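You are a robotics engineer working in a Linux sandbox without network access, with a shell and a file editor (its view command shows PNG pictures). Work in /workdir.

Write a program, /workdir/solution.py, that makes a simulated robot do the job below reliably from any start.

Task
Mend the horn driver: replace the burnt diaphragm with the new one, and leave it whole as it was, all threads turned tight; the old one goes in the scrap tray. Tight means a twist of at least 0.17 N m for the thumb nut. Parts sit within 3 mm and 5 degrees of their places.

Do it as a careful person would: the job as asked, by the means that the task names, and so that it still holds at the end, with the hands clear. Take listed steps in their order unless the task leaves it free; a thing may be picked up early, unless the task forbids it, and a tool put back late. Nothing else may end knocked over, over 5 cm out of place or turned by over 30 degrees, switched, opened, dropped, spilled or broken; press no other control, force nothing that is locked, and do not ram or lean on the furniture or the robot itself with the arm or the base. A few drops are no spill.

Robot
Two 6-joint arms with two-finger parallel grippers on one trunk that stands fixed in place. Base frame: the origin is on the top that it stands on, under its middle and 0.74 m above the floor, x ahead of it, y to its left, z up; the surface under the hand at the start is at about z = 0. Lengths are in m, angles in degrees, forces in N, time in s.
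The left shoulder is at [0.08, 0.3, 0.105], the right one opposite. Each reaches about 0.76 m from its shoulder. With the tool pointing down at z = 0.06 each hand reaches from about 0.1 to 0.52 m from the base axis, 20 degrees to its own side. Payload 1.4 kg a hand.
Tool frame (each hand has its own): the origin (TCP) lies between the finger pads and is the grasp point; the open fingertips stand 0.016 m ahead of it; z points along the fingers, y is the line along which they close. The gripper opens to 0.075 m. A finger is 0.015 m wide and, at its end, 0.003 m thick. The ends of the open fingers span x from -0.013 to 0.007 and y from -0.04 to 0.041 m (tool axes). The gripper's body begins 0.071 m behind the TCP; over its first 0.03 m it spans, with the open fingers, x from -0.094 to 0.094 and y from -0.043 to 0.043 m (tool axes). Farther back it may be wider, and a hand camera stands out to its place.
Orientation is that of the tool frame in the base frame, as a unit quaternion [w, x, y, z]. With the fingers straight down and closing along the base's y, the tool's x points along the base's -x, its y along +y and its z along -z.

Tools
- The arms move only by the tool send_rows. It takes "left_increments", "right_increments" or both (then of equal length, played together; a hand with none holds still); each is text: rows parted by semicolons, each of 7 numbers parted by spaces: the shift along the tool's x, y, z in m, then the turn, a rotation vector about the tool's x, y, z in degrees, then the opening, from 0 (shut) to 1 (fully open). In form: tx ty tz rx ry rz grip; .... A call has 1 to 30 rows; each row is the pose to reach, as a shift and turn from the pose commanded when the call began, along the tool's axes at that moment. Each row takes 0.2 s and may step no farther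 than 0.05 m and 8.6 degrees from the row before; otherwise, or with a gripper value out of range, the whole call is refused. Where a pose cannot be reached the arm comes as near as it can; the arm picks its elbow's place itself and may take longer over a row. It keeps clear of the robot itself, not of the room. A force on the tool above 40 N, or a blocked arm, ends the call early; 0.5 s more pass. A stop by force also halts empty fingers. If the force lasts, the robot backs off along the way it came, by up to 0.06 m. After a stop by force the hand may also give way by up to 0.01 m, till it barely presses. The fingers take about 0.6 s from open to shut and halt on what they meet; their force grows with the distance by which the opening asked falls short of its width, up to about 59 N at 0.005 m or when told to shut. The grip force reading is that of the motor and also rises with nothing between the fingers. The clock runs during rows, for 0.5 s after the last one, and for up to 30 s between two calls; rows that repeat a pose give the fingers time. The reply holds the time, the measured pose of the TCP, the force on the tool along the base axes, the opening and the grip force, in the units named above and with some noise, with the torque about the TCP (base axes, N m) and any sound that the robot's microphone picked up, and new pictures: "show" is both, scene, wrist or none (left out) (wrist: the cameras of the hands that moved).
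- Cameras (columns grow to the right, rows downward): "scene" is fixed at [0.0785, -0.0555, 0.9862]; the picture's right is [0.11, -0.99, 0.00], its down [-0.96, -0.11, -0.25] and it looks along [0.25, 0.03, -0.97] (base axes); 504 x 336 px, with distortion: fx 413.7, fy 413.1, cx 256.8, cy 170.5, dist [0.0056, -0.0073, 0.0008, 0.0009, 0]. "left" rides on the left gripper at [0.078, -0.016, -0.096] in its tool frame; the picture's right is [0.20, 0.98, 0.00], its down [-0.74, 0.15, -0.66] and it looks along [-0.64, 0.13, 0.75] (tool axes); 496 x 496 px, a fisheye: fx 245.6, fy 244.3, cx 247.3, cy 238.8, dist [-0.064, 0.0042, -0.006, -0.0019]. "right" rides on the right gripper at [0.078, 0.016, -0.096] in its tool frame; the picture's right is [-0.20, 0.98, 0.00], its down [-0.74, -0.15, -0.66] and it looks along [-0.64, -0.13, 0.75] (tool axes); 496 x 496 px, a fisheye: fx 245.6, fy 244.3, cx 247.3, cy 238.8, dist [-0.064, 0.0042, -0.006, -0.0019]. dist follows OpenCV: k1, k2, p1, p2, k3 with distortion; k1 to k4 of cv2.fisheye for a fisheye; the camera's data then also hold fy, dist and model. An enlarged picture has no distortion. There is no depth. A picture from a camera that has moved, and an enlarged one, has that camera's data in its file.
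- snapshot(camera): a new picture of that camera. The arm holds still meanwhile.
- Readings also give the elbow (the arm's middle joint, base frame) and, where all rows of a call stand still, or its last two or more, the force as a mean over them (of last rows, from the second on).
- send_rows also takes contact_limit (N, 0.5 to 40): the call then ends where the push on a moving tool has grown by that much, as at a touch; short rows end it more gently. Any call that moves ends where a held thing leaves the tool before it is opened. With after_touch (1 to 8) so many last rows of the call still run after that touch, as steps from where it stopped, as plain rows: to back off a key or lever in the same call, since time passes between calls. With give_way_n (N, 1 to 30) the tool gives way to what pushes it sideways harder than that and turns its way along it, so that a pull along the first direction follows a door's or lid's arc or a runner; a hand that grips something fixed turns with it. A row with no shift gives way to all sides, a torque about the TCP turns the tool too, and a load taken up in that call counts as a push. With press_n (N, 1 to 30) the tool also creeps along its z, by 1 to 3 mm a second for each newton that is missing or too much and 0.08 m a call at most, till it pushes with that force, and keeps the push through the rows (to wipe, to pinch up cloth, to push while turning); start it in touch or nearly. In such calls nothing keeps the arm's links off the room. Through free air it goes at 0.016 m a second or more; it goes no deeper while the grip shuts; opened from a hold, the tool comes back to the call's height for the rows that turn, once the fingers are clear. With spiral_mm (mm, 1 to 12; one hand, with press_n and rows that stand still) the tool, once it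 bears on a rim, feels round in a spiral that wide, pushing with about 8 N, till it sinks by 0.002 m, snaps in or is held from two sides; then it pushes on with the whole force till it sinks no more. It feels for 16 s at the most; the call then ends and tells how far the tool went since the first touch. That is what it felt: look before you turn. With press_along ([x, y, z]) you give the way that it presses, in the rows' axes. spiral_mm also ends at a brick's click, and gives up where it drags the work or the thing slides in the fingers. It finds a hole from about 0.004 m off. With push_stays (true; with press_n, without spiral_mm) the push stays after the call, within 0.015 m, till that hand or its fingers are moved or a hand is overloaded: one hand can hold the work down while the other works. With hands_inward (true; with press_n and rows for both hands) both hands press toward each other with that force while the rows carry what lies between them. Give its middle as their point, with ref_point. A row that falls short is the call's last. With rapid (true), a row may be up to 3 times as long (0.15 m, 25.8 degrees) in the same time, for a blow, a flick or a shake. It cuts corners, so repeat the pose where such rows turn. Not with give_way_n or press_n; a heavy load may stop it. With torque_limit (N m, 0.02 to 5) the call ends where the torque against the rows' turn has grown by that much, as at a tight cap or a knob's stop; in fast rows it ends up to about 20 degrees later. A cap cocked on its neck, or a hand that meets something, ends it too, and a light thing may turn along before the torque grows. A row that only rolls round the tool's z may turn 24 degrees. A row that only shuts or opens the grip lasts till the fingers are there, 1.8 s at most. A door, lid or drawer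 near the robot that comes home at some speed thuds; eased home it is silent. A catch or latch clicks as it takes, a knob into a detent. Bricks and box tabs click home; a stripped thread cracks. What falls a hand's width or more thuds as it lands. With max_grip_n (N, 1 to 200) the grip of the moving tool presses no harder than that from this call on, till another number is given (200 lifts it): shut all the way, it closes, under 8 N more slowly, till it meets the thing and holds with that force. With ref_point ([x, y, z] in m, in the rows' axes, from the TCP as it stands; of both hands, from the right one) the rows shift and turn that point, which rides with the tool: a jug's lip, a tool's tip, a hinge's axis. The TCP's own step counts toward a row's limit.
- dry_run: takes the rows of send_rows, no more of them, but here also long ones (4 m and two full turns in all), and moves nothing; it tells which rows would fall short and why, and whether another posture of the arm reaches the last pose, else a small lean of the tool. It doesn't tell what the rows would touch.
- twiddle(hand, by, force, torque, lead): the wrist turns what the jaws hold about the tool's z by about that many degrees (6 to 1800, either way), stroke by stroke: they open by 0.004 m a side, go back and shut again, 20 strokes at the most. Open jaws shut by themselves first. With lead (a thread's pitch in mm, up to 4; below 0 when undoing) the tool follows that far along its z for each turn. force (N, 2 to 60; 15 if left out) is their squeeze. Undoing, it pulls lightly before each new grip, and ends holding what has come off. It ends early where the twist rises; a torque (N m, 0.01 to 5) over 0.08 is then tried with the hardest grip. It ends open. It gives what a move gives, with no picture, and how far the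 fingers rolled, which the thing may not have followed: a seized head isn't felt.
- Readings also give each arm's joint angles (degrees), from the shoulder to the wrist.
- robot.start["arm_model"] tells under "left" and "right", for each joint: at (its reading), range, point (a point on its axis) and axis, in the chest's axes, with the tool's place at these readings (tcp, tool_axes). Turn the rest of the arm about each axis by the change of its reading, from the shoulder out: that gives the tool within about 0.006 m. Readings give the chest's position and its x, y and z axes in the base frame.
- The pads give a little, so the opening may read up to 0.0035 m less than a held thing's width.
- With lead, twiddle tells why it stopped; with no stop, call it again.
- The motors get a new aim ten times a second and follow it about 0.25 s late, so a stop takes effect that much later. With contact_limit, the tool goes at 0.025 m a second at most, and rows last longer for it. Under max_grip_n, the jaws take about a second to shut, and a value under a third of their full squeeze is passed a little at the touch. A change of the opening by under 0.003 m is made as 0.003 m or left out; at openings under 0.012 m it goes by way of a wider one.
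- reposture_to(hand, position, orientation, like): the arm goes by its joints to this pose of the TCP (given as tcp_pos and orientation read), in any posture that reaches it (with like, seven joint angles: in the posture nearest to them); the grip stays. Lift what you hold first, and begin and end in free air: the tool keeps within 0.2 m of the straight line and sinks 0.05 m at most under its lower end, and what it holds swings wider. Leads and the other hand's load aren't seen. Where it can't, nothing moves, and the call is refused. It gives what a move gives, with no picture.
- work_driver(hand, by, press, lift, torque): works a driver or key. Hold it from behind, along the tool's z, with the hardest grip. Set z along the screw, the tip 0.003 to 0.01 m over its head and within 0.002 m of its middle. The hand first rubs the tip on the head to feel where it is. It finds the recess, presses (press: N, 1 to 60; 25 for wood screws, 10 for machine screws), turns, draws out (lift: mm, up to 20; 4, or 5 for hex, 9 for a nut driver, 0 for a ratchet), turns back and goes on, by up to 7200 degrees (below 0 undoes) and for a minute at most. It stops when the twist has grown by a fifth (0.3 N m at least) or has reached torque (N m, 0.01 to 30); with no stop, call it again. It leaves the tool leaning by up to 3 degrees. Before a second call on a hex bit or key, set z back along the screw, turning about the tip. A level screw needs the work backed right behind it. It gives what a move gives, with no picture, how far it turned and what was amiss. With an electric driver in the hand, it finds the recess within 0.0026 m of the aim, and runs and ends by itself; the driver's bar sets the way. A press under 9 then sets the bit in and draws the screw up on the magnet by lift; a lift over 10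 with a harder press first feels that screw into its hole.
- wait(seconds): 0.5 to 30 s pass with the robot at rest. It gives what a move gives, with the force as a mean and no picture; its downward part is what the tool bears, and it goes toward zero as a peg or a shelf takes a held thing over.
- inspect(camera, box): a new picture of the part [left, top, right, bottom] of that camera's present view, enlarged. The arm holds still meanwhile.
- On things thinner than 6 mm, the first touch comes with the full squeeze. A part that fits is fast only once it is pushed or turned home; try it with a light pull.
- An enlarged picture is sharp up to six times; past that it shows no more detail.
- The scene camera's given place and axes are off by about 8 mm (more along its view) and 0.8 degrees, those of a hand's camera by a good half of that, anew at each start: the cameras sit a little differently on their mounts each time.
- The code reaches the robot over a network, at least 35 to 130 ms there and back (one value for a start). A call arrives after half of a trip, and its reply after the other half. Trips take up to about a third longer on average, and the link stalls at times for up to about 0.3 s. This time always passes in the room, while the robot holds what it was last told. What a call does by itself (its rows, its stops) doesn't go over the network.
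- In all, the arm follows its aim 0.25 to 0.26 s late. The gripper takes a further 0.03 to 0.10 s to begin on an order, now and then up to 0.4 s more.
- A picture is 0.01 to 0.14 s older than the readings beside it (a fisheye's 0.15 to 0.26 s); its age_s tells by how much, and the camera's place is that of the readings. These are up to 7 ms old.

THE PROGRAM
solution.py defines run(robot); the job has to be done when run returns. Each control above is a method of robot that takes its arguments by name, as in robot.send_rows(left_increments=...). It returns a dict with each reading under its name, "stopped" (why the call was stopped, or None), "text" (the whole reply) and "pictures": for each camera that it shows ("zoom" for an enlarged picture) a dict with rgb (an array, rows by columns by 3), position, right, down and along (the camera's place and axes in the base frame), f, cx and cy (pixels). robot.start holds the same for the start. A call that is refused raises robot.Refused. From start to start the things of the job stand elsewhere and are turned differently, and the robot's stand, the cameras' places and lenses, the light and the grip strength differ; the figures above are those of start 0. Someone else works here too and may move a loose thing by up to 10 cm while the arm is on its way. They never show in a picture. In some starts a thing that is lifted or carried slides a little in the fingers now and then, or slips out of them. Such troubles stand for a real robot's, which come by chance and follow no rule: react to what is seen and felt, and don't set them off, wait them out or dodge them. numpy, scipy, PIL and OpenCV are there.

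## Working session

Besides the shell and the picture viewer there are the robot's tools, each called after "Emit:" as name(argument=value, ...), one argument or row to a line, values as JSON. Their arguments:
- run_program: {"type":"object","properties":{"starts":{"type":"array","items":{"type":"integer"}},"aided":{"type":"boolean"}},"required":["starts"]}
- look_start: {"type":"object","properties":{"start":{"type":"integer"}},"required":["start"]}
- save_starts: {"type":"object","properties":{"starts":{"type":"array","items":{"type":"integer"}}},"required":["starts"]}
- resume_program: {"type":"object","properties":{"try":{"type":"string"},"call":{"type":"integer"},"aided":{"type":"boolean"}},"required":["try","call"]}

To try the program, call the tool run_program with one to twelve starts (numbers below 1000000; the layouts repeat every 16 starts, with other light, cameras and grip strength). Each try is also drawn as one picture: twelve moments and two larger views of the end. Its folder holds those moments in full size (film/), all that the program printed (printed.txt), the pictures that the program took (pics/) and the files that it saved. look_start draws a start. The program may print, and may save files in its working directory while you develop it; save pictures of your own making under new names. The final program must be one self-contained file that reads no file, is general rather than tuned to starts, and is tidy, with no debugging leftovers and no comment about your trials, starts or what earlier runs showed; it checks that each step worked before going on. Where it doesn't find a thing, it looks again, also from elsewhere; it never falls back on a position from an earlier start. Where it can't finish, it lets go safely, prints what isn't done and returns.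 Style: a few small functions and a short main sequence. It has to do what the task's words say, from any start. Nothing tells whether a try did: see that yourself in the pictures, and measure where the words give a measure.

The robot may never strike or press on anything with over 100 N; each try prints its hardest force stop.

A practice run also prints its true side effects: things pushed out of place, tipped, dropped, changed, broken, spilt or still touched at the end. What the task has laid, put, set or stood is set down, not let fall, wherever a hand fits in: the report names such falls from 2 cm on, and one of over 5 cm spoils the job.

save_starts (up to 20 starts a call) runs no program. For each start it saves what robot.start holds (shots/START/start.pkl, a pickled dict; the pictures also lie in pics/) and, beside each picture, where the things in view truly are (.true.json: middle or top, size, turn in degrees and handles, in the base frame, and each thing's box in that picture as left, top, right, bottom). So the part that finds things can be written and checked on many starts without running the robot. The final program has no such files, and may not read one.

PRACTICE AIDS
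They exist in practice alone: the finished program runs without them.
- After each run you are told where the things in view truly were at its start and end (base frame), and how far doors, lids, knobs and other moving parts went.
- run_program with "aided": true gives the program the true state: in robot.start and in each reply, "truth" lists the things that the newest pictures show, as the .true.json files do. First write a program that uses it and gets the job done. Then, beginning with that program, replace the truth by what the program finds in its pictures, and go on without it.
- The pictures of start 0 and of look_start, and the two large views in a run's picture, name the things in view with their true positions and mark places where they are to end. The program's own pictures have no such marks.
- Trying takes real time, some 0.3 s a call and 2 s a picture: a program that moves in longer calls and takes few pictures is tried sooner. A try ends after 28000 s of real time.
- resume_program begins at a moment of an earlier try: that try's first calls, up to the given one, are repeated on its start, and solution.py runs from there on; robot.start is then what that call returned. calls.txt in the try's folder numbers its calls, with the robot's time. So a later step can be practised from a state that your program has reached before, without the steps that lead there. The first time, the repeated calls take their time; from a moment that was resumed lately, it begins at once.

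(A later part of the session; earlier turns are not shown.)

```bash
cd /workdir; ls; ls runs; cat mk.sh; wc -l src/*.py dev/*.py; cat src/a_geo.py src/b_parts.py
```

```text
dev
hough.py
lib.py
mk.sh
mont.py
pics
runs
shots
solution.py
src
start0
t1.py
t10.py
t2.py
t3.py
t4.py
t5.py
t6.py
t7.py
t8.py
t9.py
tab.py
v
002_start0
003_start0
004_start0
005_start0
007_start0
008_start0
008_start10
008_start5
009_start0
010_start0
#!/bin/sh
cat src/a_geo.py src/b_parts.py src/c_vis.py src/d_arm.py src/dbg.py "$@" > solution.py
cat src/a_geo.py src/b_parts.py src/c_vis.py src/d_arm.py src/dbg.py > lib.py
   61 src/a_geo.py
   19 src/b_parts.py
  171 src/c_vis.py
  175 src/d_arm.py
   27 src/dbg.py
   53 dev/base.py
   27 dev/common.py
   22 dev/e1.py
   22 dev/e2.py
   22 dev/e3.py
   38 dev/e4.py
   22 dev/e5.py
   29 dev/e6.py
   38 dev/e7.py
   86 dev/kin.py
  143 dev/vis.py
  955 total
import cv2
import numpy as np
from scipy.optimize import least_squares
from scipy.spatial import ConvexHull
from scipy.spatial.transform import Rotation

inv, norm = np.linalg.inv, np.linalg.norm
UP = np.array([0., 0., 1.])


def pose(R=np.eye(3), t=(0, 0, 0)):
    T = np.eye(4)
    T[:3, :3], T[:3, 3] = R, t
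    return T


def shift(x=0., y=0., z=0.):
    return pose(t=(x, y, z))


def rot(v):
    return cv2.Rodrigues(np.asarray(v, float))[0]


def spin(degrees):
    return pose(rot([0, 0, np.radians(degrees)]))


def twist(x):
    return pose(rot(x[3:]), x[:3])


def untwist(T):
    return np.r_[T[:3, 3], Rotation.from_matrix(T[:3, :3]).as_rotvec()]


def apply(T, X):
    return np.asarray(X) @ T[:3, :3].T + T[:3, 3]


def heading(v):
    return np.degrees(np.arctan2(v[1], v[0]))


def wrap(angle, period=360):
    return (angle + period / 2) % period - period / 2


def tilt(T):
    return np.degrees(np.arccos(min(1, abs(T[2, 2]))))


def downward(point, yaw):
    """Tool pose with the fingers straight down and the camera looking along the heading yaw."""
    return pose(t=point) @ spin(yaw) @ pose(np.diag([-1., 1., -1.]))


def grid(*axes):
    """All points of a lattice; each axis is given as (half the count, step)."""
    lines = [np.arange(-n, n + 1) * step for n, step in axes]
    return np.stack(np.meshgrid(*lines, indexing='ij'), -1).reshape(-1, len(axes))


# A part is a list of upright cylinders (x, y, radius, bottom, top, edges) in its own frame, whose
# origin is the middle of its foot. Edges: t top rim, b bottom rim, s sides, 12 twelve-sided.
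BOARD = .012
PLATE, EAR = .046, .064
STUDS = [.058 * np.array([np.cos(a), np.sin(a)]) for a in np.radians([0, 120, 240])]
MAGNET = [(0, 0, .072, .008, .036, 'tbs'), (0, 0, .070, .036, .045, 'ts'), (0, 0, .069, .045, PLATE, 't')]
COVER = [(0, 0, .050, 0, .016, 'tbs'), (0, 0, .048, .016, .018, 't'), (0, 0, .026, .018, .038, 'tbs'),
         (0, 0, .024, .038, .040, 't')] + [(x, y, .0105, 0, .018, 'tbs') for x, y in STUDS]
NUT = [(0, 0, .0125, .007, .020, 'tbs12'), (0, 0, .0032, .019, .020, 't'), (0, 0, .0083, 0, .007, 'bs')]
ROUND_NUT = [(0, 0, .0122, .007, .020, 'tbs')] + NUT[1:]
# The outline of a finger (x, outward, z in the tool frame), from its back over the tip to its front.
FINGER = np.array([[8.3, 16.5, -40], [7.2, 6.5, -13.5], [5.8, 2.5, 15.9], [4.4, .2, 16.3], [-6.6, 0, 15.8],
                   [-31.3, .5, -15]]) / 1000


def moved(part, x=0., y=0., z=0.):
    return [(a + x, b + y, r, lo + z, hi + z, edges) for a, b, r, lo, hi, edges in part]
```

```bash
cd /workdir; cat src/c_vis.py src/d_arm.py
```

```text
def outline(part, eye, step):
    """Points and tangents along the edges of a part, as they lie for an eye."""
    points, tangents = [], []
    for x, y, r, lo, hi, edges in part:
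        n = 12 * max(1, round(2 * np.pi * r / step / 12))
        a = (np.arange(n) + .5) * 2 * np.pi / n
        face = (a // (np.pi / 6) + .5) * np.pi / 6 if '12' in edges else a
        out = r * (np.cos(np.pi / 12) / np.cos(a - face) if '12' in edges else 1)
        for z, rim in ((hi, 't'), (lo, 'b')):
            if rim in edges:
                points.append(np.c_[x + out * np.cos(a), y + out * np.sin(a), np.full(n, z)])
                tangents.append(np.c_[-np.sin(face), np.cos(face), np.zeros(n)])
        away = np.hypot(eye[0] - x, eye[1] - y)
        if 's' in edges and away > 1.1 * r:
            m = max(2, int((hi - lo) / step))
            for sign in (1, -1):
                a = np.arctan2(eye[1] - y, eye[0] - x) + sign * np.arccos(r / away)
                a = np.round(a / (np.pi / 6)) * np.pi / 6 if '12' in edges else a
                points.append([(x + r * np.cos(a), y + r * np.sin(a), z) for z in np.linspace(lo, hi, 2 * m + 1)[1::2]])
                tangents.append(np.tile(UP, (m, 1)))
    return np.vstack(points), np.vstack(tangents)


def behind_part(points, eye, part, grow):
    """Which of the points the part, grown by a margin, hides from the eye."""
    S = np.array([(x, y, r * (.966 if '12' in edges else 1), lo, hi) for x, y, r, lo, hi, edges in part])
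    d = (eye - points)[:, None] + 1e-9
    o = points[:, None, :2] - S[:, :2]
    a, b = (d[..., :2] ** 2).sum(-1), (o * d[..., :2]).sum(-1)
    disc = b * b - a * ((o * o).sum(-1) - (S[:, 2] + grow) ** 2)
    root = np.sqrt(np.maximum(disc, 0))
    za, zb = ((z - points[:, 2:]) / d[..., 2] for z in (S[:, 3] - grow, S[:, 4] + grow))
    enter = np.maximum(np.maximum((-b - root) / a, np.minimum(za, zb)), 0)
    leave = np.minimum(np.minimum((-b + root) / a, np.maximum(za, zb)), 1)
    return ((disc > 0) & (leave > enter)).any(1)


def behind_fingers(points, eye, width):
    """Which of the points (tool frame) the gripper hides from the eye."""
    finger = np.vstack([FINGER, [[-.007, .003, .016], [.012, 0, -.07], [.012, .03, -.07], [-.075, 0, -.07], [-.075, .03, -.07]]])
    body = grid((1, .07), (1, .06), (1, .01)) + [-.05, 0, -.075]
    hidden = np.zeros(len(points), bool)
    for corners in ((finger + [0, width / 2, 0]), (finger + [0, width / 2, 0]) * [1, -1, 1], body):
        planes = ConvexHull(corners).equations
        rate = (eye - points) @ planes[:, :3].T + 1e-12
        at = (.0007 - points @ planes[:, :3].T - planes[:, 3]) / rate
        hidden |= np.where(rate < 0, at, 0).max(1).clip(0) < np.where(rate > 0, at, 1).min(1).clip(None, 1)
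    return hidden


def project(lens, points):
    """Pixels of points that are given in the camera's frame."""
    x, y, z = np.moveaxis(points, -1, 0)
    if lens.get('model') == 'fisheye':
        r = np.hypot(x, y) + 1e-9
        angle = np.arctan2(r, z)
        scale = angle * np.polyval([*lens['dist'][::-1], 1], angle ** 2) / r
    else:
        scale = 1 / np.maximum(z, 1e-3)
    return np.stack([lens['cx'] + lens['f'] * x * scale, lens['cy'] + lens.get('fy', lens['f']) * y * scale], -1)


def camera_pose(picture):
    axes = np.array([picture['right'], picture['down'], picture['along']]).T
    return pose(Rotation.from_matrix(axes).as_matrix(), picture['position'])


class View:
    """A picture, with the camera's pose and what stands in the way, to which parts can be fitted."""

    def __init__(self, picture, camera, tool=None, width=0.):
        self.picture, self.camera, self.tool, self.width = picture, camera, tool, width
        self.image = cv2.GaussianBlur(np.sqrt(picture['rgb'].astype(np.float32) + 4) * 16, (0, 0), .8)
        self.screens = []

    def pixels(self, T, points):
        return project(self.picture, apply(inv(self.camera) @ T, points))

    def sample(self, image, uv):
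        uv = uv.astype(np.float32)
        return cv2.remap(image, uv[..., 0], uv[..., 1], cv2.INTER_LINEAR, borderMode=cv2.BORDER_REPLICATE)

    def clear(self, points):
        """Which of the points (base frame) are in plain view."""
        uv = self.pixels(np.eye(4), points)
        ok = ((uv > 3) & (uv < np.array(self.image.shape[1::-1]) - 4)).all(1)
        both = np.vstack([points, self.camera[:3, 3]])
        if self.tool is not None:
            local = apply(inv(self.tool), both)
            ok &= ~behind_fingers(local[:-1], local[-1], self.width)
        for part, T in self.screens:
            local = apply(inv(T), both)
            ok &= ~behind_part(local[:-1], local[-1], part, .0008)
        return ok

    def edges(self, part, T, step=.002):
        """The visible edge points of a part at a pose, with their tangents."""
        eye = (inv(T) @ self.camera)[:3, 3]
        points, tangents = outline(part, eye, step)
        ok = ~behind_part(points, eye, part, -.0003) & self.clear(apply(T, points))
        return points[ok], tangents[ok]

    def normals(self, T, points, tangents):
        uv = self.pixels(T, points)
        along = self.pixels(T, points + 1e-4 * tangents) - uv
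        return uv, along[:, ::-1] * [1, -1] / (norm(along, axis=1)[:, None] + 1e-12)

    def nearest_edges(self, uv, normal, reach):
        """For each point, how far along its normal the likeliest edge lies, and how clear that is."""
        steps = np.arange(-reach - 1, reach + 2)
        line = uv[:, None] + steps[:, None] * normal[:, None]
        across = (normal[:, ::-1] * [1, -1])[:, None]
        colour = sum(self.sample(self.image, line + k * across) for k in (-1.5, 0, 1.5)) / 3
        slope = norm(colour[:, 2:] - colour[:, :-2], axis=2)
        steps, middle = steps[2:-2], slope[:, 1:-1]
        peak = (middle >= slope[:, 2:]) & (middle > slope[:, :-2])
        best = (peak * np.sqrt(middle) * np.exp(-2 * (steps / reach) ** 2)).argmax(1)
        row = np.arange(len(best))
        a, b, c = (slope[row, best + k] for k in range(3))
        weight = np.clip((b - 4) / 16, 0, 1) * peak[row, best]
        return (weight > 0) * (steps[best] + .5 * (a - c) / np.minimum(a - 2 * b + c, -1e-6)), weight

    def refine(self, edges_at, T, slack, reaches=(12, 9, 6, 4, 3, 3)):
        """Moves a pose till its edges lie on those of the picture; also gives the share that do."""
        first, stiffness = T, np.diag(4 / np.asarray(slack, float) ** 2)
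        for reach in reaches:
            points, tangents = edges_at(T)
            if len(points) < 12:
                return first, 0.
            uv, normal = self.normals(T, points, tangents)
            off, clarity = self.nearest_edges(uv, normal, reach)
            J = np.stack([((self.pixels(T @ twist(e), points) - uv) * normal).sum(1) for e in np.eye(6) * 1e-5], 1) / 1e-5
            x, gone = np.zeros(6), untwist(inv(first) @ T)
            for scale in (.6, .4, .25, .2):
                weight = clarity / (1 + ((off - J @ x) / (scale * reach)) ** 2) ** 2
                x = np.linalg.solve(J.T @ (J * weight[:, None]) + stiffness, J.T @ (weight * off) - stiffness @ gone)
            T = T @ twist(x)
        return T, float(np.mean(clarity * (np.abs(off - J @ x) < 1)))

    def search(self, edges_at, poses, shifts, blur=2.):
        """Of all the poses, each with all the shifts, the one whose edges run most like the picture's."""
        smooth = cv2.GaussianBlur(self.image, (0, 0), blur)
        gx, gy = cv2.Sobel(smooth, -1, 1, 0) / 8, cv2.Sobel(smooth, -1, 0, 1) / 8
        xx, yy, xy = (gx * gx).sum(2), (gy * gy).sum(2), (gx * gy).sum(2)
        field = np.dstack([xx - yy, 2 * xy]) / (xx + yy + 4)[..., None]
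        best = (-1., poses[0])
        for T in poses:
            points, tangents = edges_at(T)
            if len(points) >= 12:
                nx, ny = self.normals(T, points, tangents)[1].T
                found = self.sample(field, self.pixels(np.eye(4), apply(T, points) + shifts[:, None]))
                score = (found * np.c_[nx * nx - ny * ny, 2 * nx * ny]).sum(2).mean(1)
                if score.max() > best[0]:
                    best = (score.max(), pose(t=shifts[score.argmax()]) @ T)
        return best[1]

    def fit(self, part, poses, shifts, slack, step=.002):
        T = self.search(lambda T: self.edges(part, T, 2 * step), poses, shifts)
        return self.refine(lambda T: self.edges(part, T, step), T, slack)


def finger_edges(width):
    points, tangents = [], []
    for side in (1, -1):
        corners = (FINGER + [0, width / 2, 0]) * [1, side, 1]
        for a, b, n in zip(corners, corners[1:], (10, 20, 2, 10, 14)):
            points.append(np.linspace(a, b, n + 2)[1:-1])
            tangents.append(np.tile(b - a, (n, 1)))
    return np.vstack(points), np.vstack(tangents)


STICK = np.array([.15, .5, .35, .22, .3, .3])  # degrees by which each joint trails its aim


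class Arm:
    """The kinematics of one arm, from the robot's own model of it."""

    def __init__(self, start, side):
        model, used = start['arm_model'][side], [0, 1, 3, 4, 5, 6]
        chest = np.array(start['chest position'])
        self.at = np.array(model['at'])[used]
        self.low, self.high = np.array(model['range'])[used].T
        self.points = np.array(model['point'])[used] + chest
        self.axes = np.array(model['axis'])[used]
        self.axes /= norm(self.axes, axis=1)[:, None]
        self.tool = pose(Rotation.from_matrix(np.array(model['tool_axes']).T).as_matrix(), model['tcp'] + chest)

    def forward(self, joints):
        """The tool's pose and the Jacobian."""
        T, points, axes = np.eye(4), [], []
        for axis, point, angle in zip(self.axes, self.points, np.radians(joints - self.at)):
            points.append(apply(T, point))
            axes.append(T[:3, :3] @ axis)
            R = rot(axis * angle)
            T = T @ pose(R, point - R @ point)
        T = T @ self.tool
        return T, np.vstack([np.cross(axes, T[:3, 3] - points).T, np.transpose(axes)])

    def bearing(self, point):
        return heading(point[:2] - self.points[0, :2])

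    def inverse(self, T):
        """Joint angles for a pose, heedless of their ranges, and whether they give it."""
        bearing = self.bearing(T[:3, 3])
        roll = wrap(heading(-T[:3, 0]) - bearing)
        joints = np.array([bearing * np.sign(self.axes[0, 2]), 25, 80, 75, 90, roll * np.sign(self.axes[5, 2])])
        for _ in range(25):
            now, J = self.forward(joints)
            error = np.r_[T[:3, 3] - now[:3, 3], cv2.Rodrigues(T[:3, :3] @ now[:3, :3].T)[0].ravel()]
            if np.abs(error).max() < 2e-5:
                return joints, True
            step = np.degrees(np.linalg.solve(J.T @ J + 1e-6 * np.eye(6), J.T @ error))
            joints = joints + step * min(1, 20 / np.abs(step).max())
        return joints, False


class Hand:
    """One arm with its gripper and camera. Poses are true ones, not the readings, unless so named."""

    def __init__(self, robot, side):
        self.robot, self.side, self.arm, self.reply = robot, side, Arm(robot.start, side), robot.start
        self.lens = robot.start['pictures'][side]
        self.mount = self.given_mount = inv(self.read_pose) @ camera_pose(self.lens)
        self.offsets, self.patch, self.sightings = np.zeros(6), np.eye(4), []
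        self.opening, self.aim, self.lag = min(.075, self.width), self.joints, np.zeros(6)

    def reading(self, name):
        return np.array(self.reply[f'{self.side}_{name}'])

    @property
    def width(self):
        return float(self.reading('grip_width'))

    @property
    def read_pose(self):
        return pose(Rotation.from_quat(np.roll(self.reading('orientation'), -1)).as_matrix(), self.reading('tcp_pos'))

    @property
    def pose(self):
        return self.true(self.read_pose)

    def true(self, read_pose):
        return self.patch @ self.arm.forward(self.arm.inverse(read_pose)[0] + self.offsets)[0]

    def joints_for(self, T):
        joints, ok = self.arm.inverse(inv(self.patch) @ T)
        return joints - self.offsets, ok

    def margin(self, T):
        """How many degrees the joints have to spare at a pose."""
        joints, ok = self.joints_for(T)
        return min(*(joints - self.arm.low), *(self.arm.high - joints)) if ok else -99.

    def learn(self, view, camera):
        """Takes in where the camera truly was for a picture, and refits the arm's errors."""
        joints = self.arm.inverse(camera_pose(view.picture) @ inv(self.given_mount))[0]
        tool = camera @ inv(self.mount)
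        self.sightings = [s for s in self.sightings if np.abs(s[0] - joints).max() > 4][-11:] + [(joints, tool)]

        def misfit(x):
            errors = [untwist(inv(T) @ pose(t=x[6:]) @ self.arm.forward(q + x[:6])[0]) for q, T in self.sightings]
            return np.r_[(np.array(errors) / ([.0015] * 3 + [.004] * 3)).ravel(), x[:6] / 2, x[6:] / .008]

        self.offsets = least_squares(misfit, np.r_[self.offsets, 0, 0, 0], x_scale=[1] * 6 + [.005] * 3, max_nfev=4).x[:6]
        self.patch = tool @ inv(self.arm.forward(joints + self.offsets)[0])

    def look(self, points=None, pad=12):
        """A picture of the hand's camera: whole, or enlarged round some points."""
        if points is None:
            picture = self.robot.snapshot(camera=self.side)['pictures'][self.side]
        else:
            uv = project(self.lens, apply(inv(self.pose @ self.mount), points))
            size = min(np.ptp(uv, axis=0).max() + 2 * pad, 330)
            corner = np.clip((uv.min(0) + uv.max(0) - size) / 2, 30, 465 - size)
            picture = self.robot.inspect(camera=self.side, box=[int(v) for v in (*corner, *(corner + size))])['pictures']['zoom']
        tool = self.true(camera_pose(picture) @ inv(self.given_mount))
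        return View(picture, tool @ self.mount, tool, self.width)

    def calibrate(self):
        """Finds how the camera sits on its mount from where it sees the open fingers."""
        edges = finger_edges(self.width)
        view = self.look(apply(self.pose, edges[0]), pad=20)
        shifts = grid((9, .001), (9, .001), (5, .003)) @ view.camera[:3, :3].T
        T = view.search(lambda T: edges, [view.tool], shifts)
        T, share = view.refine(lambda T: edges, T, [.02] * 3 + [.001] * 3)
        if share > .6:
            self.mount = inv(T) @ view.camera
        return share

    @property
    def joints(self):
        return self.arm.inverse(self.read_pose)[0]

    @property
    def goal(self):
        """The pose that the tool would have if nothing held it."""
        return self.patch @ self.arm.forward(self.aim + self.offsets)[0]

    def play(self, way, openings=None, free=True, **options):
        """Sends the arm along joint angles, aiming ahead by as much as each joint sticks.

        Where a free tool ends off its aim, the next call makes that good; a held one is left to yield.
        """
        origin = inv(self.arm.forward(self.aim + self.lag)[0])
        rows = []
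        for joints, opening in zip(way, openings or [self.opening] * len(way)):
            change = joints - self.aim
            self.lag = np.clip(self.lag + 4 * change * (np.abs(change) > .06), -STICK, STICK)
            step = untwist(origin @ self.arm.forward(np.clip(joints + self.lag, self.arm.low + .3, self.arm.high - .3))[0])
            rows.append(' '.join(f'{v:.5f}' for v in (*step[:3], *np.degrees(step[3:]), opening / .075)))
            self.aim, self.opening = joints, opening
        self.reply = self.robot.send_rows(**{self.side + '_increments': '; '.join(rows)}, **options)
        if self.reply['stopped']:
            self.aim, self.lag = self.joints, np.zeros(6)
        elif free:
            self.aim, self.lag = self.joints, np.clip(self.lag + self.aim - self.joints, -STICK, STICK)
        return not self.reply['stopped']

    def grip(self, opening, **options):
        self.play([self.aim], [opening], free=False, **options)

    def travel(self, T, pace=.02):
        """Goes to a pose by turning all joints evenly, which keeps them within their ranges."""
        end = np.clip(self.joints_for(T)[0], self.arm.low + 1, self.arm.high - 1)
        way = untwist(inv(self.read_pose) @ self.arm.forward(end)[0])
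        n = int(max(np.abs(end - self.aim).max() / 5, norm(way[:3]) / pace, np.degrees(norm(way[3:])) / 6)) + 1
        way = list(np.linspace(self.aim, end, n + 1)[1:])
        return all(self.play(way[i:i + 30]) for i in range(0, n, 30))

    def step(self, T, pace=.008, **options):
        """Goes to a pose in a straight line."""
        here = self.goal
        way = untwist(inv(here) @ T)
        n = min(30, int(max(norm(way[:3]) / pace, np.degrees(norm(way[3:])) / 5)) + 1)
        return self.play([self.joints_for(here @ twist(way * (k + 1) / n))[0] for k in range(n)], **options)

    def settle(self, T, tolerance=.001, tries=5):
        """Corrects the command till the tool has got to a pose."""
        for _ in range(tries):
            error = untwist(inv(self.pose) @ T)
            if norm(error[:3]) < tolerance and norm(error[3:]) < 15 * tolerance:
                return True
            self.step(T)
        return False
```

```bash
cd /workdir; cat src/dbg.py dev/common.py dev/e7.py; head -c 7000 runs/010_start0/printed.txt; ls runs/010_start0 runs/010_start0/film
```

```text
import pickle, time
np.set_printoptions(precision=2, suppress=True, linewidth=170)
_n = [0]
def things(r, name): return [t for t in r.get('truth', []) if t['name'] == name]
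def fmt(T): return '%s tilt(%.1f %.1f) yaw %.1f' % ((T[:3, 3] * 1000).round(1), *np.degrees(T[:2, 2] * np.sign(T[2, 2])), heading(T[:3, 0] * np.sign(T[2, 2])))
def log(h, tag=''):
    print(tag, h.side[0], 't%.0f' % h.reply['time_s'], fmt(h.pose), 'F', h.reading('wrist_force'), 'T', h.reading('wrist_torque'), 'w%.1f' % (h.width * 1000), h.reading('grasp_force'), h.reply['stopped'] or '')
def extra(h):
    print('   >>', ' | '.join(l for l in h.reply['text'].split('\n') if not l.startswith(('left_', 'right_', 'chest', 'time_s'))))
def keep(view, tag, **kw):
    _n[0] += 1
    pickle.dump(dict(picture=view.picture, camera=view.camera, tool=view.tool, width=view.width, **kw), open('%03d_%s.pkl' % (_n[0], tag), 'wb'))
def overlay(view, items, k=1):
    im = cv2.resize((255 * (view.picture['rgb'] / 255.) ** 0.6).astype(np.uint8), None, fx=k, fy=k, interpolation=cv2.INTER_CUBIC)
    for (part, T), col in zip(items, [(0, 255, 0), (255, 0, 255), (0, 255, 255), (255, 255, 0)] * 3):
        P, D = view.edges(part, T)
        for u in view.pixels(T, P): cv2.circle(im, tuple(int(round(((v + .5) * k - .5) * 16)) for v in u), 9, col, -1, cv2.LINE_AA, 4)
    return im
def load(f):
    d = pickle.load(open(f, 'rb')); v = View(d['picture'], d['camera'], d['tool'], d['width']); v.d = d; return v
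def tile(ims, cols, out='v/a.png', k=1):
    ims = [np.pad(i[:496 * 2, :], ((0, max(0, ims[0].shape[1] - i.shape[0])), (0, max(0, ims[0].shape[1] - i.shape[1])), (0, 0)))[:ims[0].shape[1], :ims[0].shape[1]] for i in ims]
    ims += [ims[0] * 0] * (-len(ims) % cols)
    cv2.imwrite(out, cv2.resize(np.vstack([np.hstack(ims[i:i + cols]) for i in range(0, len(ims), cols)])[:, :, ::-1], None, fx=k, fy=k, interpolation=cv2.INTER_AREA))
def hull(part, T):
    return apply(T, np.array([(x + r * np.cos(a), y + r * np.sin(a), z) for x, y, r, lo, hi, _ in part for z in (lo, hi) for a in np.arange(12) * np.pi / 6]))

def whole(nuts=(0, 1, 2)):
    return MAGNET + moved(COVER, z=PLATE) + sum((moved(ROUND_NUT, *STUDS[i], EAR) for i in nuts), [])
def fix(h, D, part, wide=False):
    v = h.look(hull(part, D), 40 if wide else 8)
    T, q = v.fit(part, [D], grid((20, .002), (20, .002), (4, .005)) if wide else grid((3, .002), (3, .002), (2, .002)), [.02] * 3 + [.1] * 3)
    before = h.pose
    h.learn(v, D @ inv(T) @ v.camera)
    e = untwist(inv(before) @ h.pose)
    print('  fix %.2f' % q, (h.pose - before)[:3, 3] * 1000, np.degrees(e[3:]))
    keep(v, 'fix', T=T)
def setup(robot, side='right'):
    t = things(robot.start, 'horn driver magnet')[0]
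    D = shift(*t['centre'][:2], BOARD) @ spin(t['yaw'] + 90)
    h = Hand(robot, side)
    c = D[:3, 3]; b = h.arm.bearing(c)
    h.travel(downward(h.pose[:3, 3] * [1, 1, 0] + [-.08, 0, .155], 0))
    h.travel(downward([*(c[:2] - .11 * np.array([np.cos(np.radians(b)), np.sin(np.radians(b))])), .155], b))
    print('cal', h.calibrate(), untwist(inv(h.given_mount) @ h.mount) * 1000)
    fix(h, D, whole(), True); fix(h, D, whole())
    return h, D

def arc(h, s, y0, y1, z0, z1, per=22):
    n = int(abs(y1 - y0) / per) + 1
    return [h.joints_for(downward(s + [0, 0, z], y))[0] for y, z in zip(np.linspace(y0, y1, n + 1)[1:], np.linspace(z0, z1, n + 1)[1:])]
def rel(h, s, tag):
    print(tag, 't%.0f' % h.reply['time_s'], (h.pose[:3, 3] - s) * 1000, 'tilt %.1f' % tilt(h.pose), 'F', h.reading('wrist_force'), 'T', h.reading('wrist_torque'), 'w%.1f' % (h.width * 1000), h.reading('grasp_force'), h.reply['stopped'] or '')

def run(robot):
    st = pickle.load(open('/workdir/shots/0/start.pkl', 'rb'))
    now = robot.start
    class R: pass
    r = R(); r.start = st
    h = Hand(r, 'right'); h.robot = robot
    h.reply = robot.wait(seconds=.5); h.aim = h.joints; h.opening = .018
    import glob
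    vs = [load(f) for f in sorted(glob.glob('/workdir/runs/009_start0/*_fix.pkl'))]
    h.mount = inv(vs[-1].tool) @ vs[-1].camera
    D = shift(.3, .004, BOARD) @ spin(5)
    for v in vs: h.learn(v, D @ inv(v.d['T']) @ v.camera)
    s = apply(D, [*STUDS[2], EAR]); yaw = h.arm.bearing(s); y0, y1 = yaw - 105, yaw + 105
    fix(h, D, whole((0, 1)))
    v = h.look(hull(NUT, h.pose @ shift(z=.022) @ pose(np.diag([1., -1, -1]))), 20)
    N0 = h.pose @ shift(z=.022) @ pose(np.diag([1., -1, -1]))
    N, q = v.fit(NUT, [N0 @ spin(a) for a in range(0, 30, 5)], grid((6, .001), (6, .001), (4, .0015)), [.01] * 3 + [.05, .05, .5], step=.001)
    keep(v, 'nut', T=N)
    held = inv(v.tool) @ N
    print('nut', q, fmt(N), 'in hand', held[:3, 3] * 1000, held[:3, 2])
    def tool_for(z): return shift(*(s + [0, 0, z] - apply(downward([0, 0, 0], y1), held[:3, 3]))) @ downward([0, 0, 0], y1)
    def nrel(tag): print(tag, 'nut', ((h.pose @ held)[:3, 3] - s) * 1000, h.reading('wrist_force'), h.reading('wrist_torque'))
    h.settle(tool_for(.016)); nrel('over')
    for z in (.013, .011, .009, .007, .005, .003):
        h.step(tool_for(z), free=z > .008); nrel('dn %.0f' % (z * 1000))
    z = h.goal[2, 3] - s[2]
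    for i in range(16):
        way = [h.aim] + arc(h, s, y1, y0, z, z - .0006, 22 if i < 9 else 10)
        h.play(way, [.018] * len(way), free=False, rapid=True, torque_limit=.15); z -= .0006; rel(h, s, '%d fw' % i)
        if h.reply['stopped']: extra(h); break
        if i < 3:
            z = max(z, h.pose[2, 3] - s[2] - .001)
        way = [h.aim] + arc(h, s, y0, y1, z, z)
        h.play(way, [.036] * len(way), rapid=True); rel(h, s, '   bk')
    for i in range(40):
        h.step(h.goal @ spin(1.5), free=False); print('tight', i, '%.1f %.1f' % (heading(-h.goal[:3, 0]), heading(-h.pose[:3, 0])), h.reading('wrist_torque'), h.width, h.reply['stopped'] or '')
        if 'sound' in h.reply['text']: extra(h)
  fix 0.69 [-0.96  1.74 -2.36] [0.09 0.07 0.48]
nut 0.74123615026474 [277.1 -47.7  99.3] tilt(-0.4 -0.6) yaw -16.6 in hand [ 3.75 -0.14 21.97] [-0.01  0.   -1.  ]
over nut [-0.18 -0.74 15.92] [ 0.5 -0.3  0.3] [ 0.01 -0.02 -0.01]
dn 13 nut [-1.33 -1.14 11.87] [ 0.7 -1.   0.1] [-0.01  0.02  0.  ]
dn 11 nut [-0.37 -1.68 11.79] [0.3 0.2 3.2] [ 0.01  0.04 -0.02]
dn 9 nut [-0.99 -0.83 11.69] [-0.3  0.5  4. ] [ 0.01  0.03 -0.03]
dn 7 nut [-0.75 -1.29 11.34] [-2.2 -0.5  6.9] [ 0.    0.   -0.02]
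dn 5 nut [-0.63 -1.23 11.45] [-1.1  1.3  8.2] [ 0.    0.04 -0.01]
dn 3 nut [-0.67 -1.15 11.41] [-0.7  0.8  9.8] [0.02 0.03 0.  ]
0 fw t123 [-0.63 -0.03 32.28] tilt 1.2 F [1.2 0.9 6.3] T [-0.06  0.02  0.04] w23.7 58.1 
   bk t126 [ 0.79  2.47 28.03] tilt 0.7 F [0.1 0.3 0.3] T [ 0.   -0.04 -0.02] w35.7 0.1 
1 fw t129 [ 1.01 -1.16 28.27] tilt 0.4 F [1.  0.8 1.3] T [ 0.   -0.01  0.05] w17.6 0.1 
   bk t132 [ 0.93 -1.37 28.99] tilt 0.3 F [1.2 2.1 0.6] T [-0.03 -0.05  0.04] w35.7 0.0 
2 fw t135 [-1.03  0.49 28.59] tilt 0.1 F [1.1 1.6 2. ] T [-0.01  0.01  0.01] w17.6 0.0 
   bk t138 [-0.78 -1.23 27.78] tilt 0.2 F [1.1 0.8 0.7] T [ 0.03 -0.06 -0.03] w35.7 0.1 
3 fw t141 [-0.59 -1.13 26.66] tilt 0.3 F [1.9 1.6 0.9] T [-0.02  0.    0.05] w17.6 0.0 
   bk t144 [-0.5  -1.31 28.02] tilt 0.3 F [1.1 1.5 1.5] T [-0.02  0.02  0.01] w35.7 0.1 
4 fw t147 [-2.03  0.6  26.84] tilt 0.3 F [1.2 1.4 0. ] T [0.04 0.01 0.04] w17.6 0.1 
   bk t150 [-1.69  0.2  26.87] tilt 0.4 F [0.6 1.7 0.5] T [-0.01  0.02 -0.02] w35.7 0.1 
5 fw t153 [-0.59 -0.7  25.77] tilt 0.4 F [2.1 1.4 0.5] T [-0.02 -0.01  0.03] w17.6 0.0 
   bk t156 [-0.1  -0.9  26.41] tilt 0.4 F [ 0.9  0.6 -0.2] T [ 0.   -0.01  0.03] w35.7 0.1 
6 fw t159 [-1.91 -0.1  25.65] tilt 0.2 F [1.3 1.  0.7] T [-0.01 -0.02 -0.01] w17.6 0.1 
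   bk t162 [-1.68  0.   25.38] tilt 0.4 F [1.5 1.7 0.8] T [-0.04 -0.01  0.  ] w35.7 0.1 
7 fw t165 [-0.28 -0.79 24.8 ] tilt 0.5 F [1.7 0.9 0. ] T [-0.03 -0.01  0.03] w17.6 0.0 
   bk t168 [-0.29 -1.29 25.12] tilt 0.3 F [-0.9 -0.4  0.2] T [ 0.03  0.01 -0.01] w35.7 0.1 
8 fw t171 [-2.11 -0.02 23.96] tilt 0.6 F [0.9 2.  0.6] T [-0.03  0.07  0.01] w17.6 0.2 
   bk t174 [-1.69  0.63 25.04] tilt 0.4 F [2.  2.2 0.6] T [-0.04  0.05 -0.04] w35.7 0.1 
9 fw t180 [-0.26 -1.32 24.49] tilt 0.2 F [2.  0.6 1.1] T [-0.04  0.01  0.  ] w17.6 0.0 
   bk t182 [ 0.31 -1.09 25.05] tilt 0.3 F [0.7 1.  0. ] T [ 0.04  0.03 -0.04] w35.7 0.1 
10 fw t188 [-2.3  -0.2  24.05] tilt 0.3 F [ 0.6 -0.1  0.7] T [-0.02  0.    0.01] w17.6 0.1 
   bk t191 [-1.89  0.73 23.88] tilt 0.4 F [0.9 1.2 0.6] T [ 0.    0.   -0.03] w35.7 0.0 
11 fw t196 [-0.87 -0.86 22.59] tilt 0.5 F [-0.1  0.1 -0.1] T [ 0.03  0.01 -0.01] w17.6 0.1 
   bk t199 [-0.09 -0.66 22.94] tilt 0.4 F [1.9 2.1 1.5] T [-0.05  0.04 -0.03] w35.7 0.1 
12 fw t205 [-1.7   1.03 22.87] tilt 0.3 F [1.5 1.1 0.6] T [0.03 0.   0.03] w17.6 0.0 
   bk t208 [-2.19  0.96 22.27] tilt 0.4 F [1.4 2.  1.3] T [-0.02  0.06 -0.03] w35.7 0.1 
13 fw t213 [-0.34 -1.49 21.93] tilt 0.3 F [ 1.7  1.5 -0.3] T [0.   0.   0.03] w17.6 0.0 
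   bk t216 [-0.1  -0.55 22.33] tilt 0.4 F [0.6 0.5 0.8] T [-0.04  0.01 -0.03] w35.7 0.1 
14 fw t221 [-1.9   0.72 21.8 ] tilt 0.5 F [0.3 1.1 0.6] T [0.02 0.02 0.04] w17.6 0.1 
   bk t224 [-1.96 -0.06 21.68] tilt 0.4 F [1.3 0.8 1. ] T [-0.01  0.02  0.05] w35.7 0.0 
15 fw t230 [-0.94 -1.27 20.18] tilt 0.3 F [0.1 2.  0.2] T [0.   0.03 0.02] w17.6 0.1 
   bk t233 [-0.28 -0.44 21.11] tilt 0.3 F [ 0.1  0.5 -0.2] T [-0.01 -0.02 -0.04] w35.7 0.0 
tight 0 153.3 153.4 [0.   0.02 0.02] 0.0357 
tight 1 151.8 152.0 [-0.01  0.   -0.01] 0.0357 
tight 2 150.3 150.6 [ 0.04  0.01 -0.01] 0.0357 
tight 3 148.8 149.2 [ 0.01  0.   -0.01] 0.0357 
tight 4 147.3 147.7 [0.04 0.   0.02] 0.0357 
tight 5 145.8 145.9 [-0.01 -0.02  0.04] 0.0357 
tight 6 144.3 144.7 [-0.01  0.01  0.02] 0.0357 
tight 7 142.8 143.1 [0.03 0.01 0.05] 0.0357 
tight 8 141.3 141.9 [-0.04  0.02 -0.04] 0.0357 
tight 9 139.8 140.1 [ 0.01  0.03 -0.01] 0.0357 
tight 10 138.3 138.7 [ 0.01 -0.01 -0.01] 0.0357 
tight 11 136.8 137.0 [0.01 0.06 0.06] 0.0357 
tight 12 135.3 135.9 [0.   0.01 0.01] 0.0357 
tight 13 133.8 134.2 [-0.01  0.    0.03] 0.0357 
tight 14 132.3 133.0 [-0.02  0.    0.  ] 0.0357 
tight 15 130.8 131.2 [0.02 0.   0.  ] 0.0357 
tight 16 129.3 130.0 [-0.02 -0.04  0.03] 0.0357 
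tight 17 127.8 128.5 [0.   0.   0.01] 0.0357 
tight 18 126.3 126.9 [0.   0.01 0.02] 0.0357 
tight 19 124.8 125.5 [ 0.01 -0.02  0.01] 0.0357 
tight 20 123.3 123.5 [ 0.01 -0.02  0.01] 0.0357 
tight 21 121.8 122.0 [ 0.01 -0.06 -0.02] 0.0357 
tight 22 120.3 121.0 [-0.02  0.01  0.03] 0.0357 
tight 23 118.8 119.3 [-0.04  0.03  0.05] 0.0357 
tight 24 117.3 117.5 [ 0.    0.04 -0.01] 0.0357 
tight 25 115.8 116.5 [-0.01 -0.01  0.04] 0.0357 
tight 26 114.3 115.0 [0.01 0.04 0.02] 0.0357 
tight 27 112.8 113.2 [ 0.01 -0.01  0.  ] 0.0357 
tight 28 111.3 111.6 [ 0.02 -0.02 -0.01] 0.0357 
tight 29 109.8 110.1 [-0.01  0.    0.01] 0.0357 
tight 30 108.3 108.6 [-0.03  0.03  0.04] 0.0357 
tight 31 106.8 107.3 [0.03 0.02 0.04] 0.0357 
tight 32 105.3 105.8 [0.05 0.   0.02] 0.0357 
tight 33 103.8 104.1 [-0.03 -0.01  0.03] 0.0357 
tight 34 102.3 102.8 [-0.02  0.   -0.01] 0.0357 
tight 35 100.8 101.1 [ 0.04 -0.03  0.  ] 0.0357 
tight 36 99.3 99.6 [0.01 0.01 0.  ] 0.0357 
tight 37 97.8 98.3 [-0.01  0.04  0.04] 0.0357 
tight 38 96.3 96.8 [-0.01 -0.02 -0.01] 0.0357 
tight 39 94.8 95.2 [0.02 0.   0.05] 0.0357 
runs/010_start0:
001_fix.pkl
002_nut.pkl
calls.txt
film
film.png
pics
printed.txt
solution.py

runs/010_start0/film:
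00_0s.png
01_18s.png
02_37s.png
03_49s.png
04_70s.png
05_93s.png
06_115s.png
07_141s.png
08_168s.png
09_191s.png
10_230s.png
11_264s.png
```

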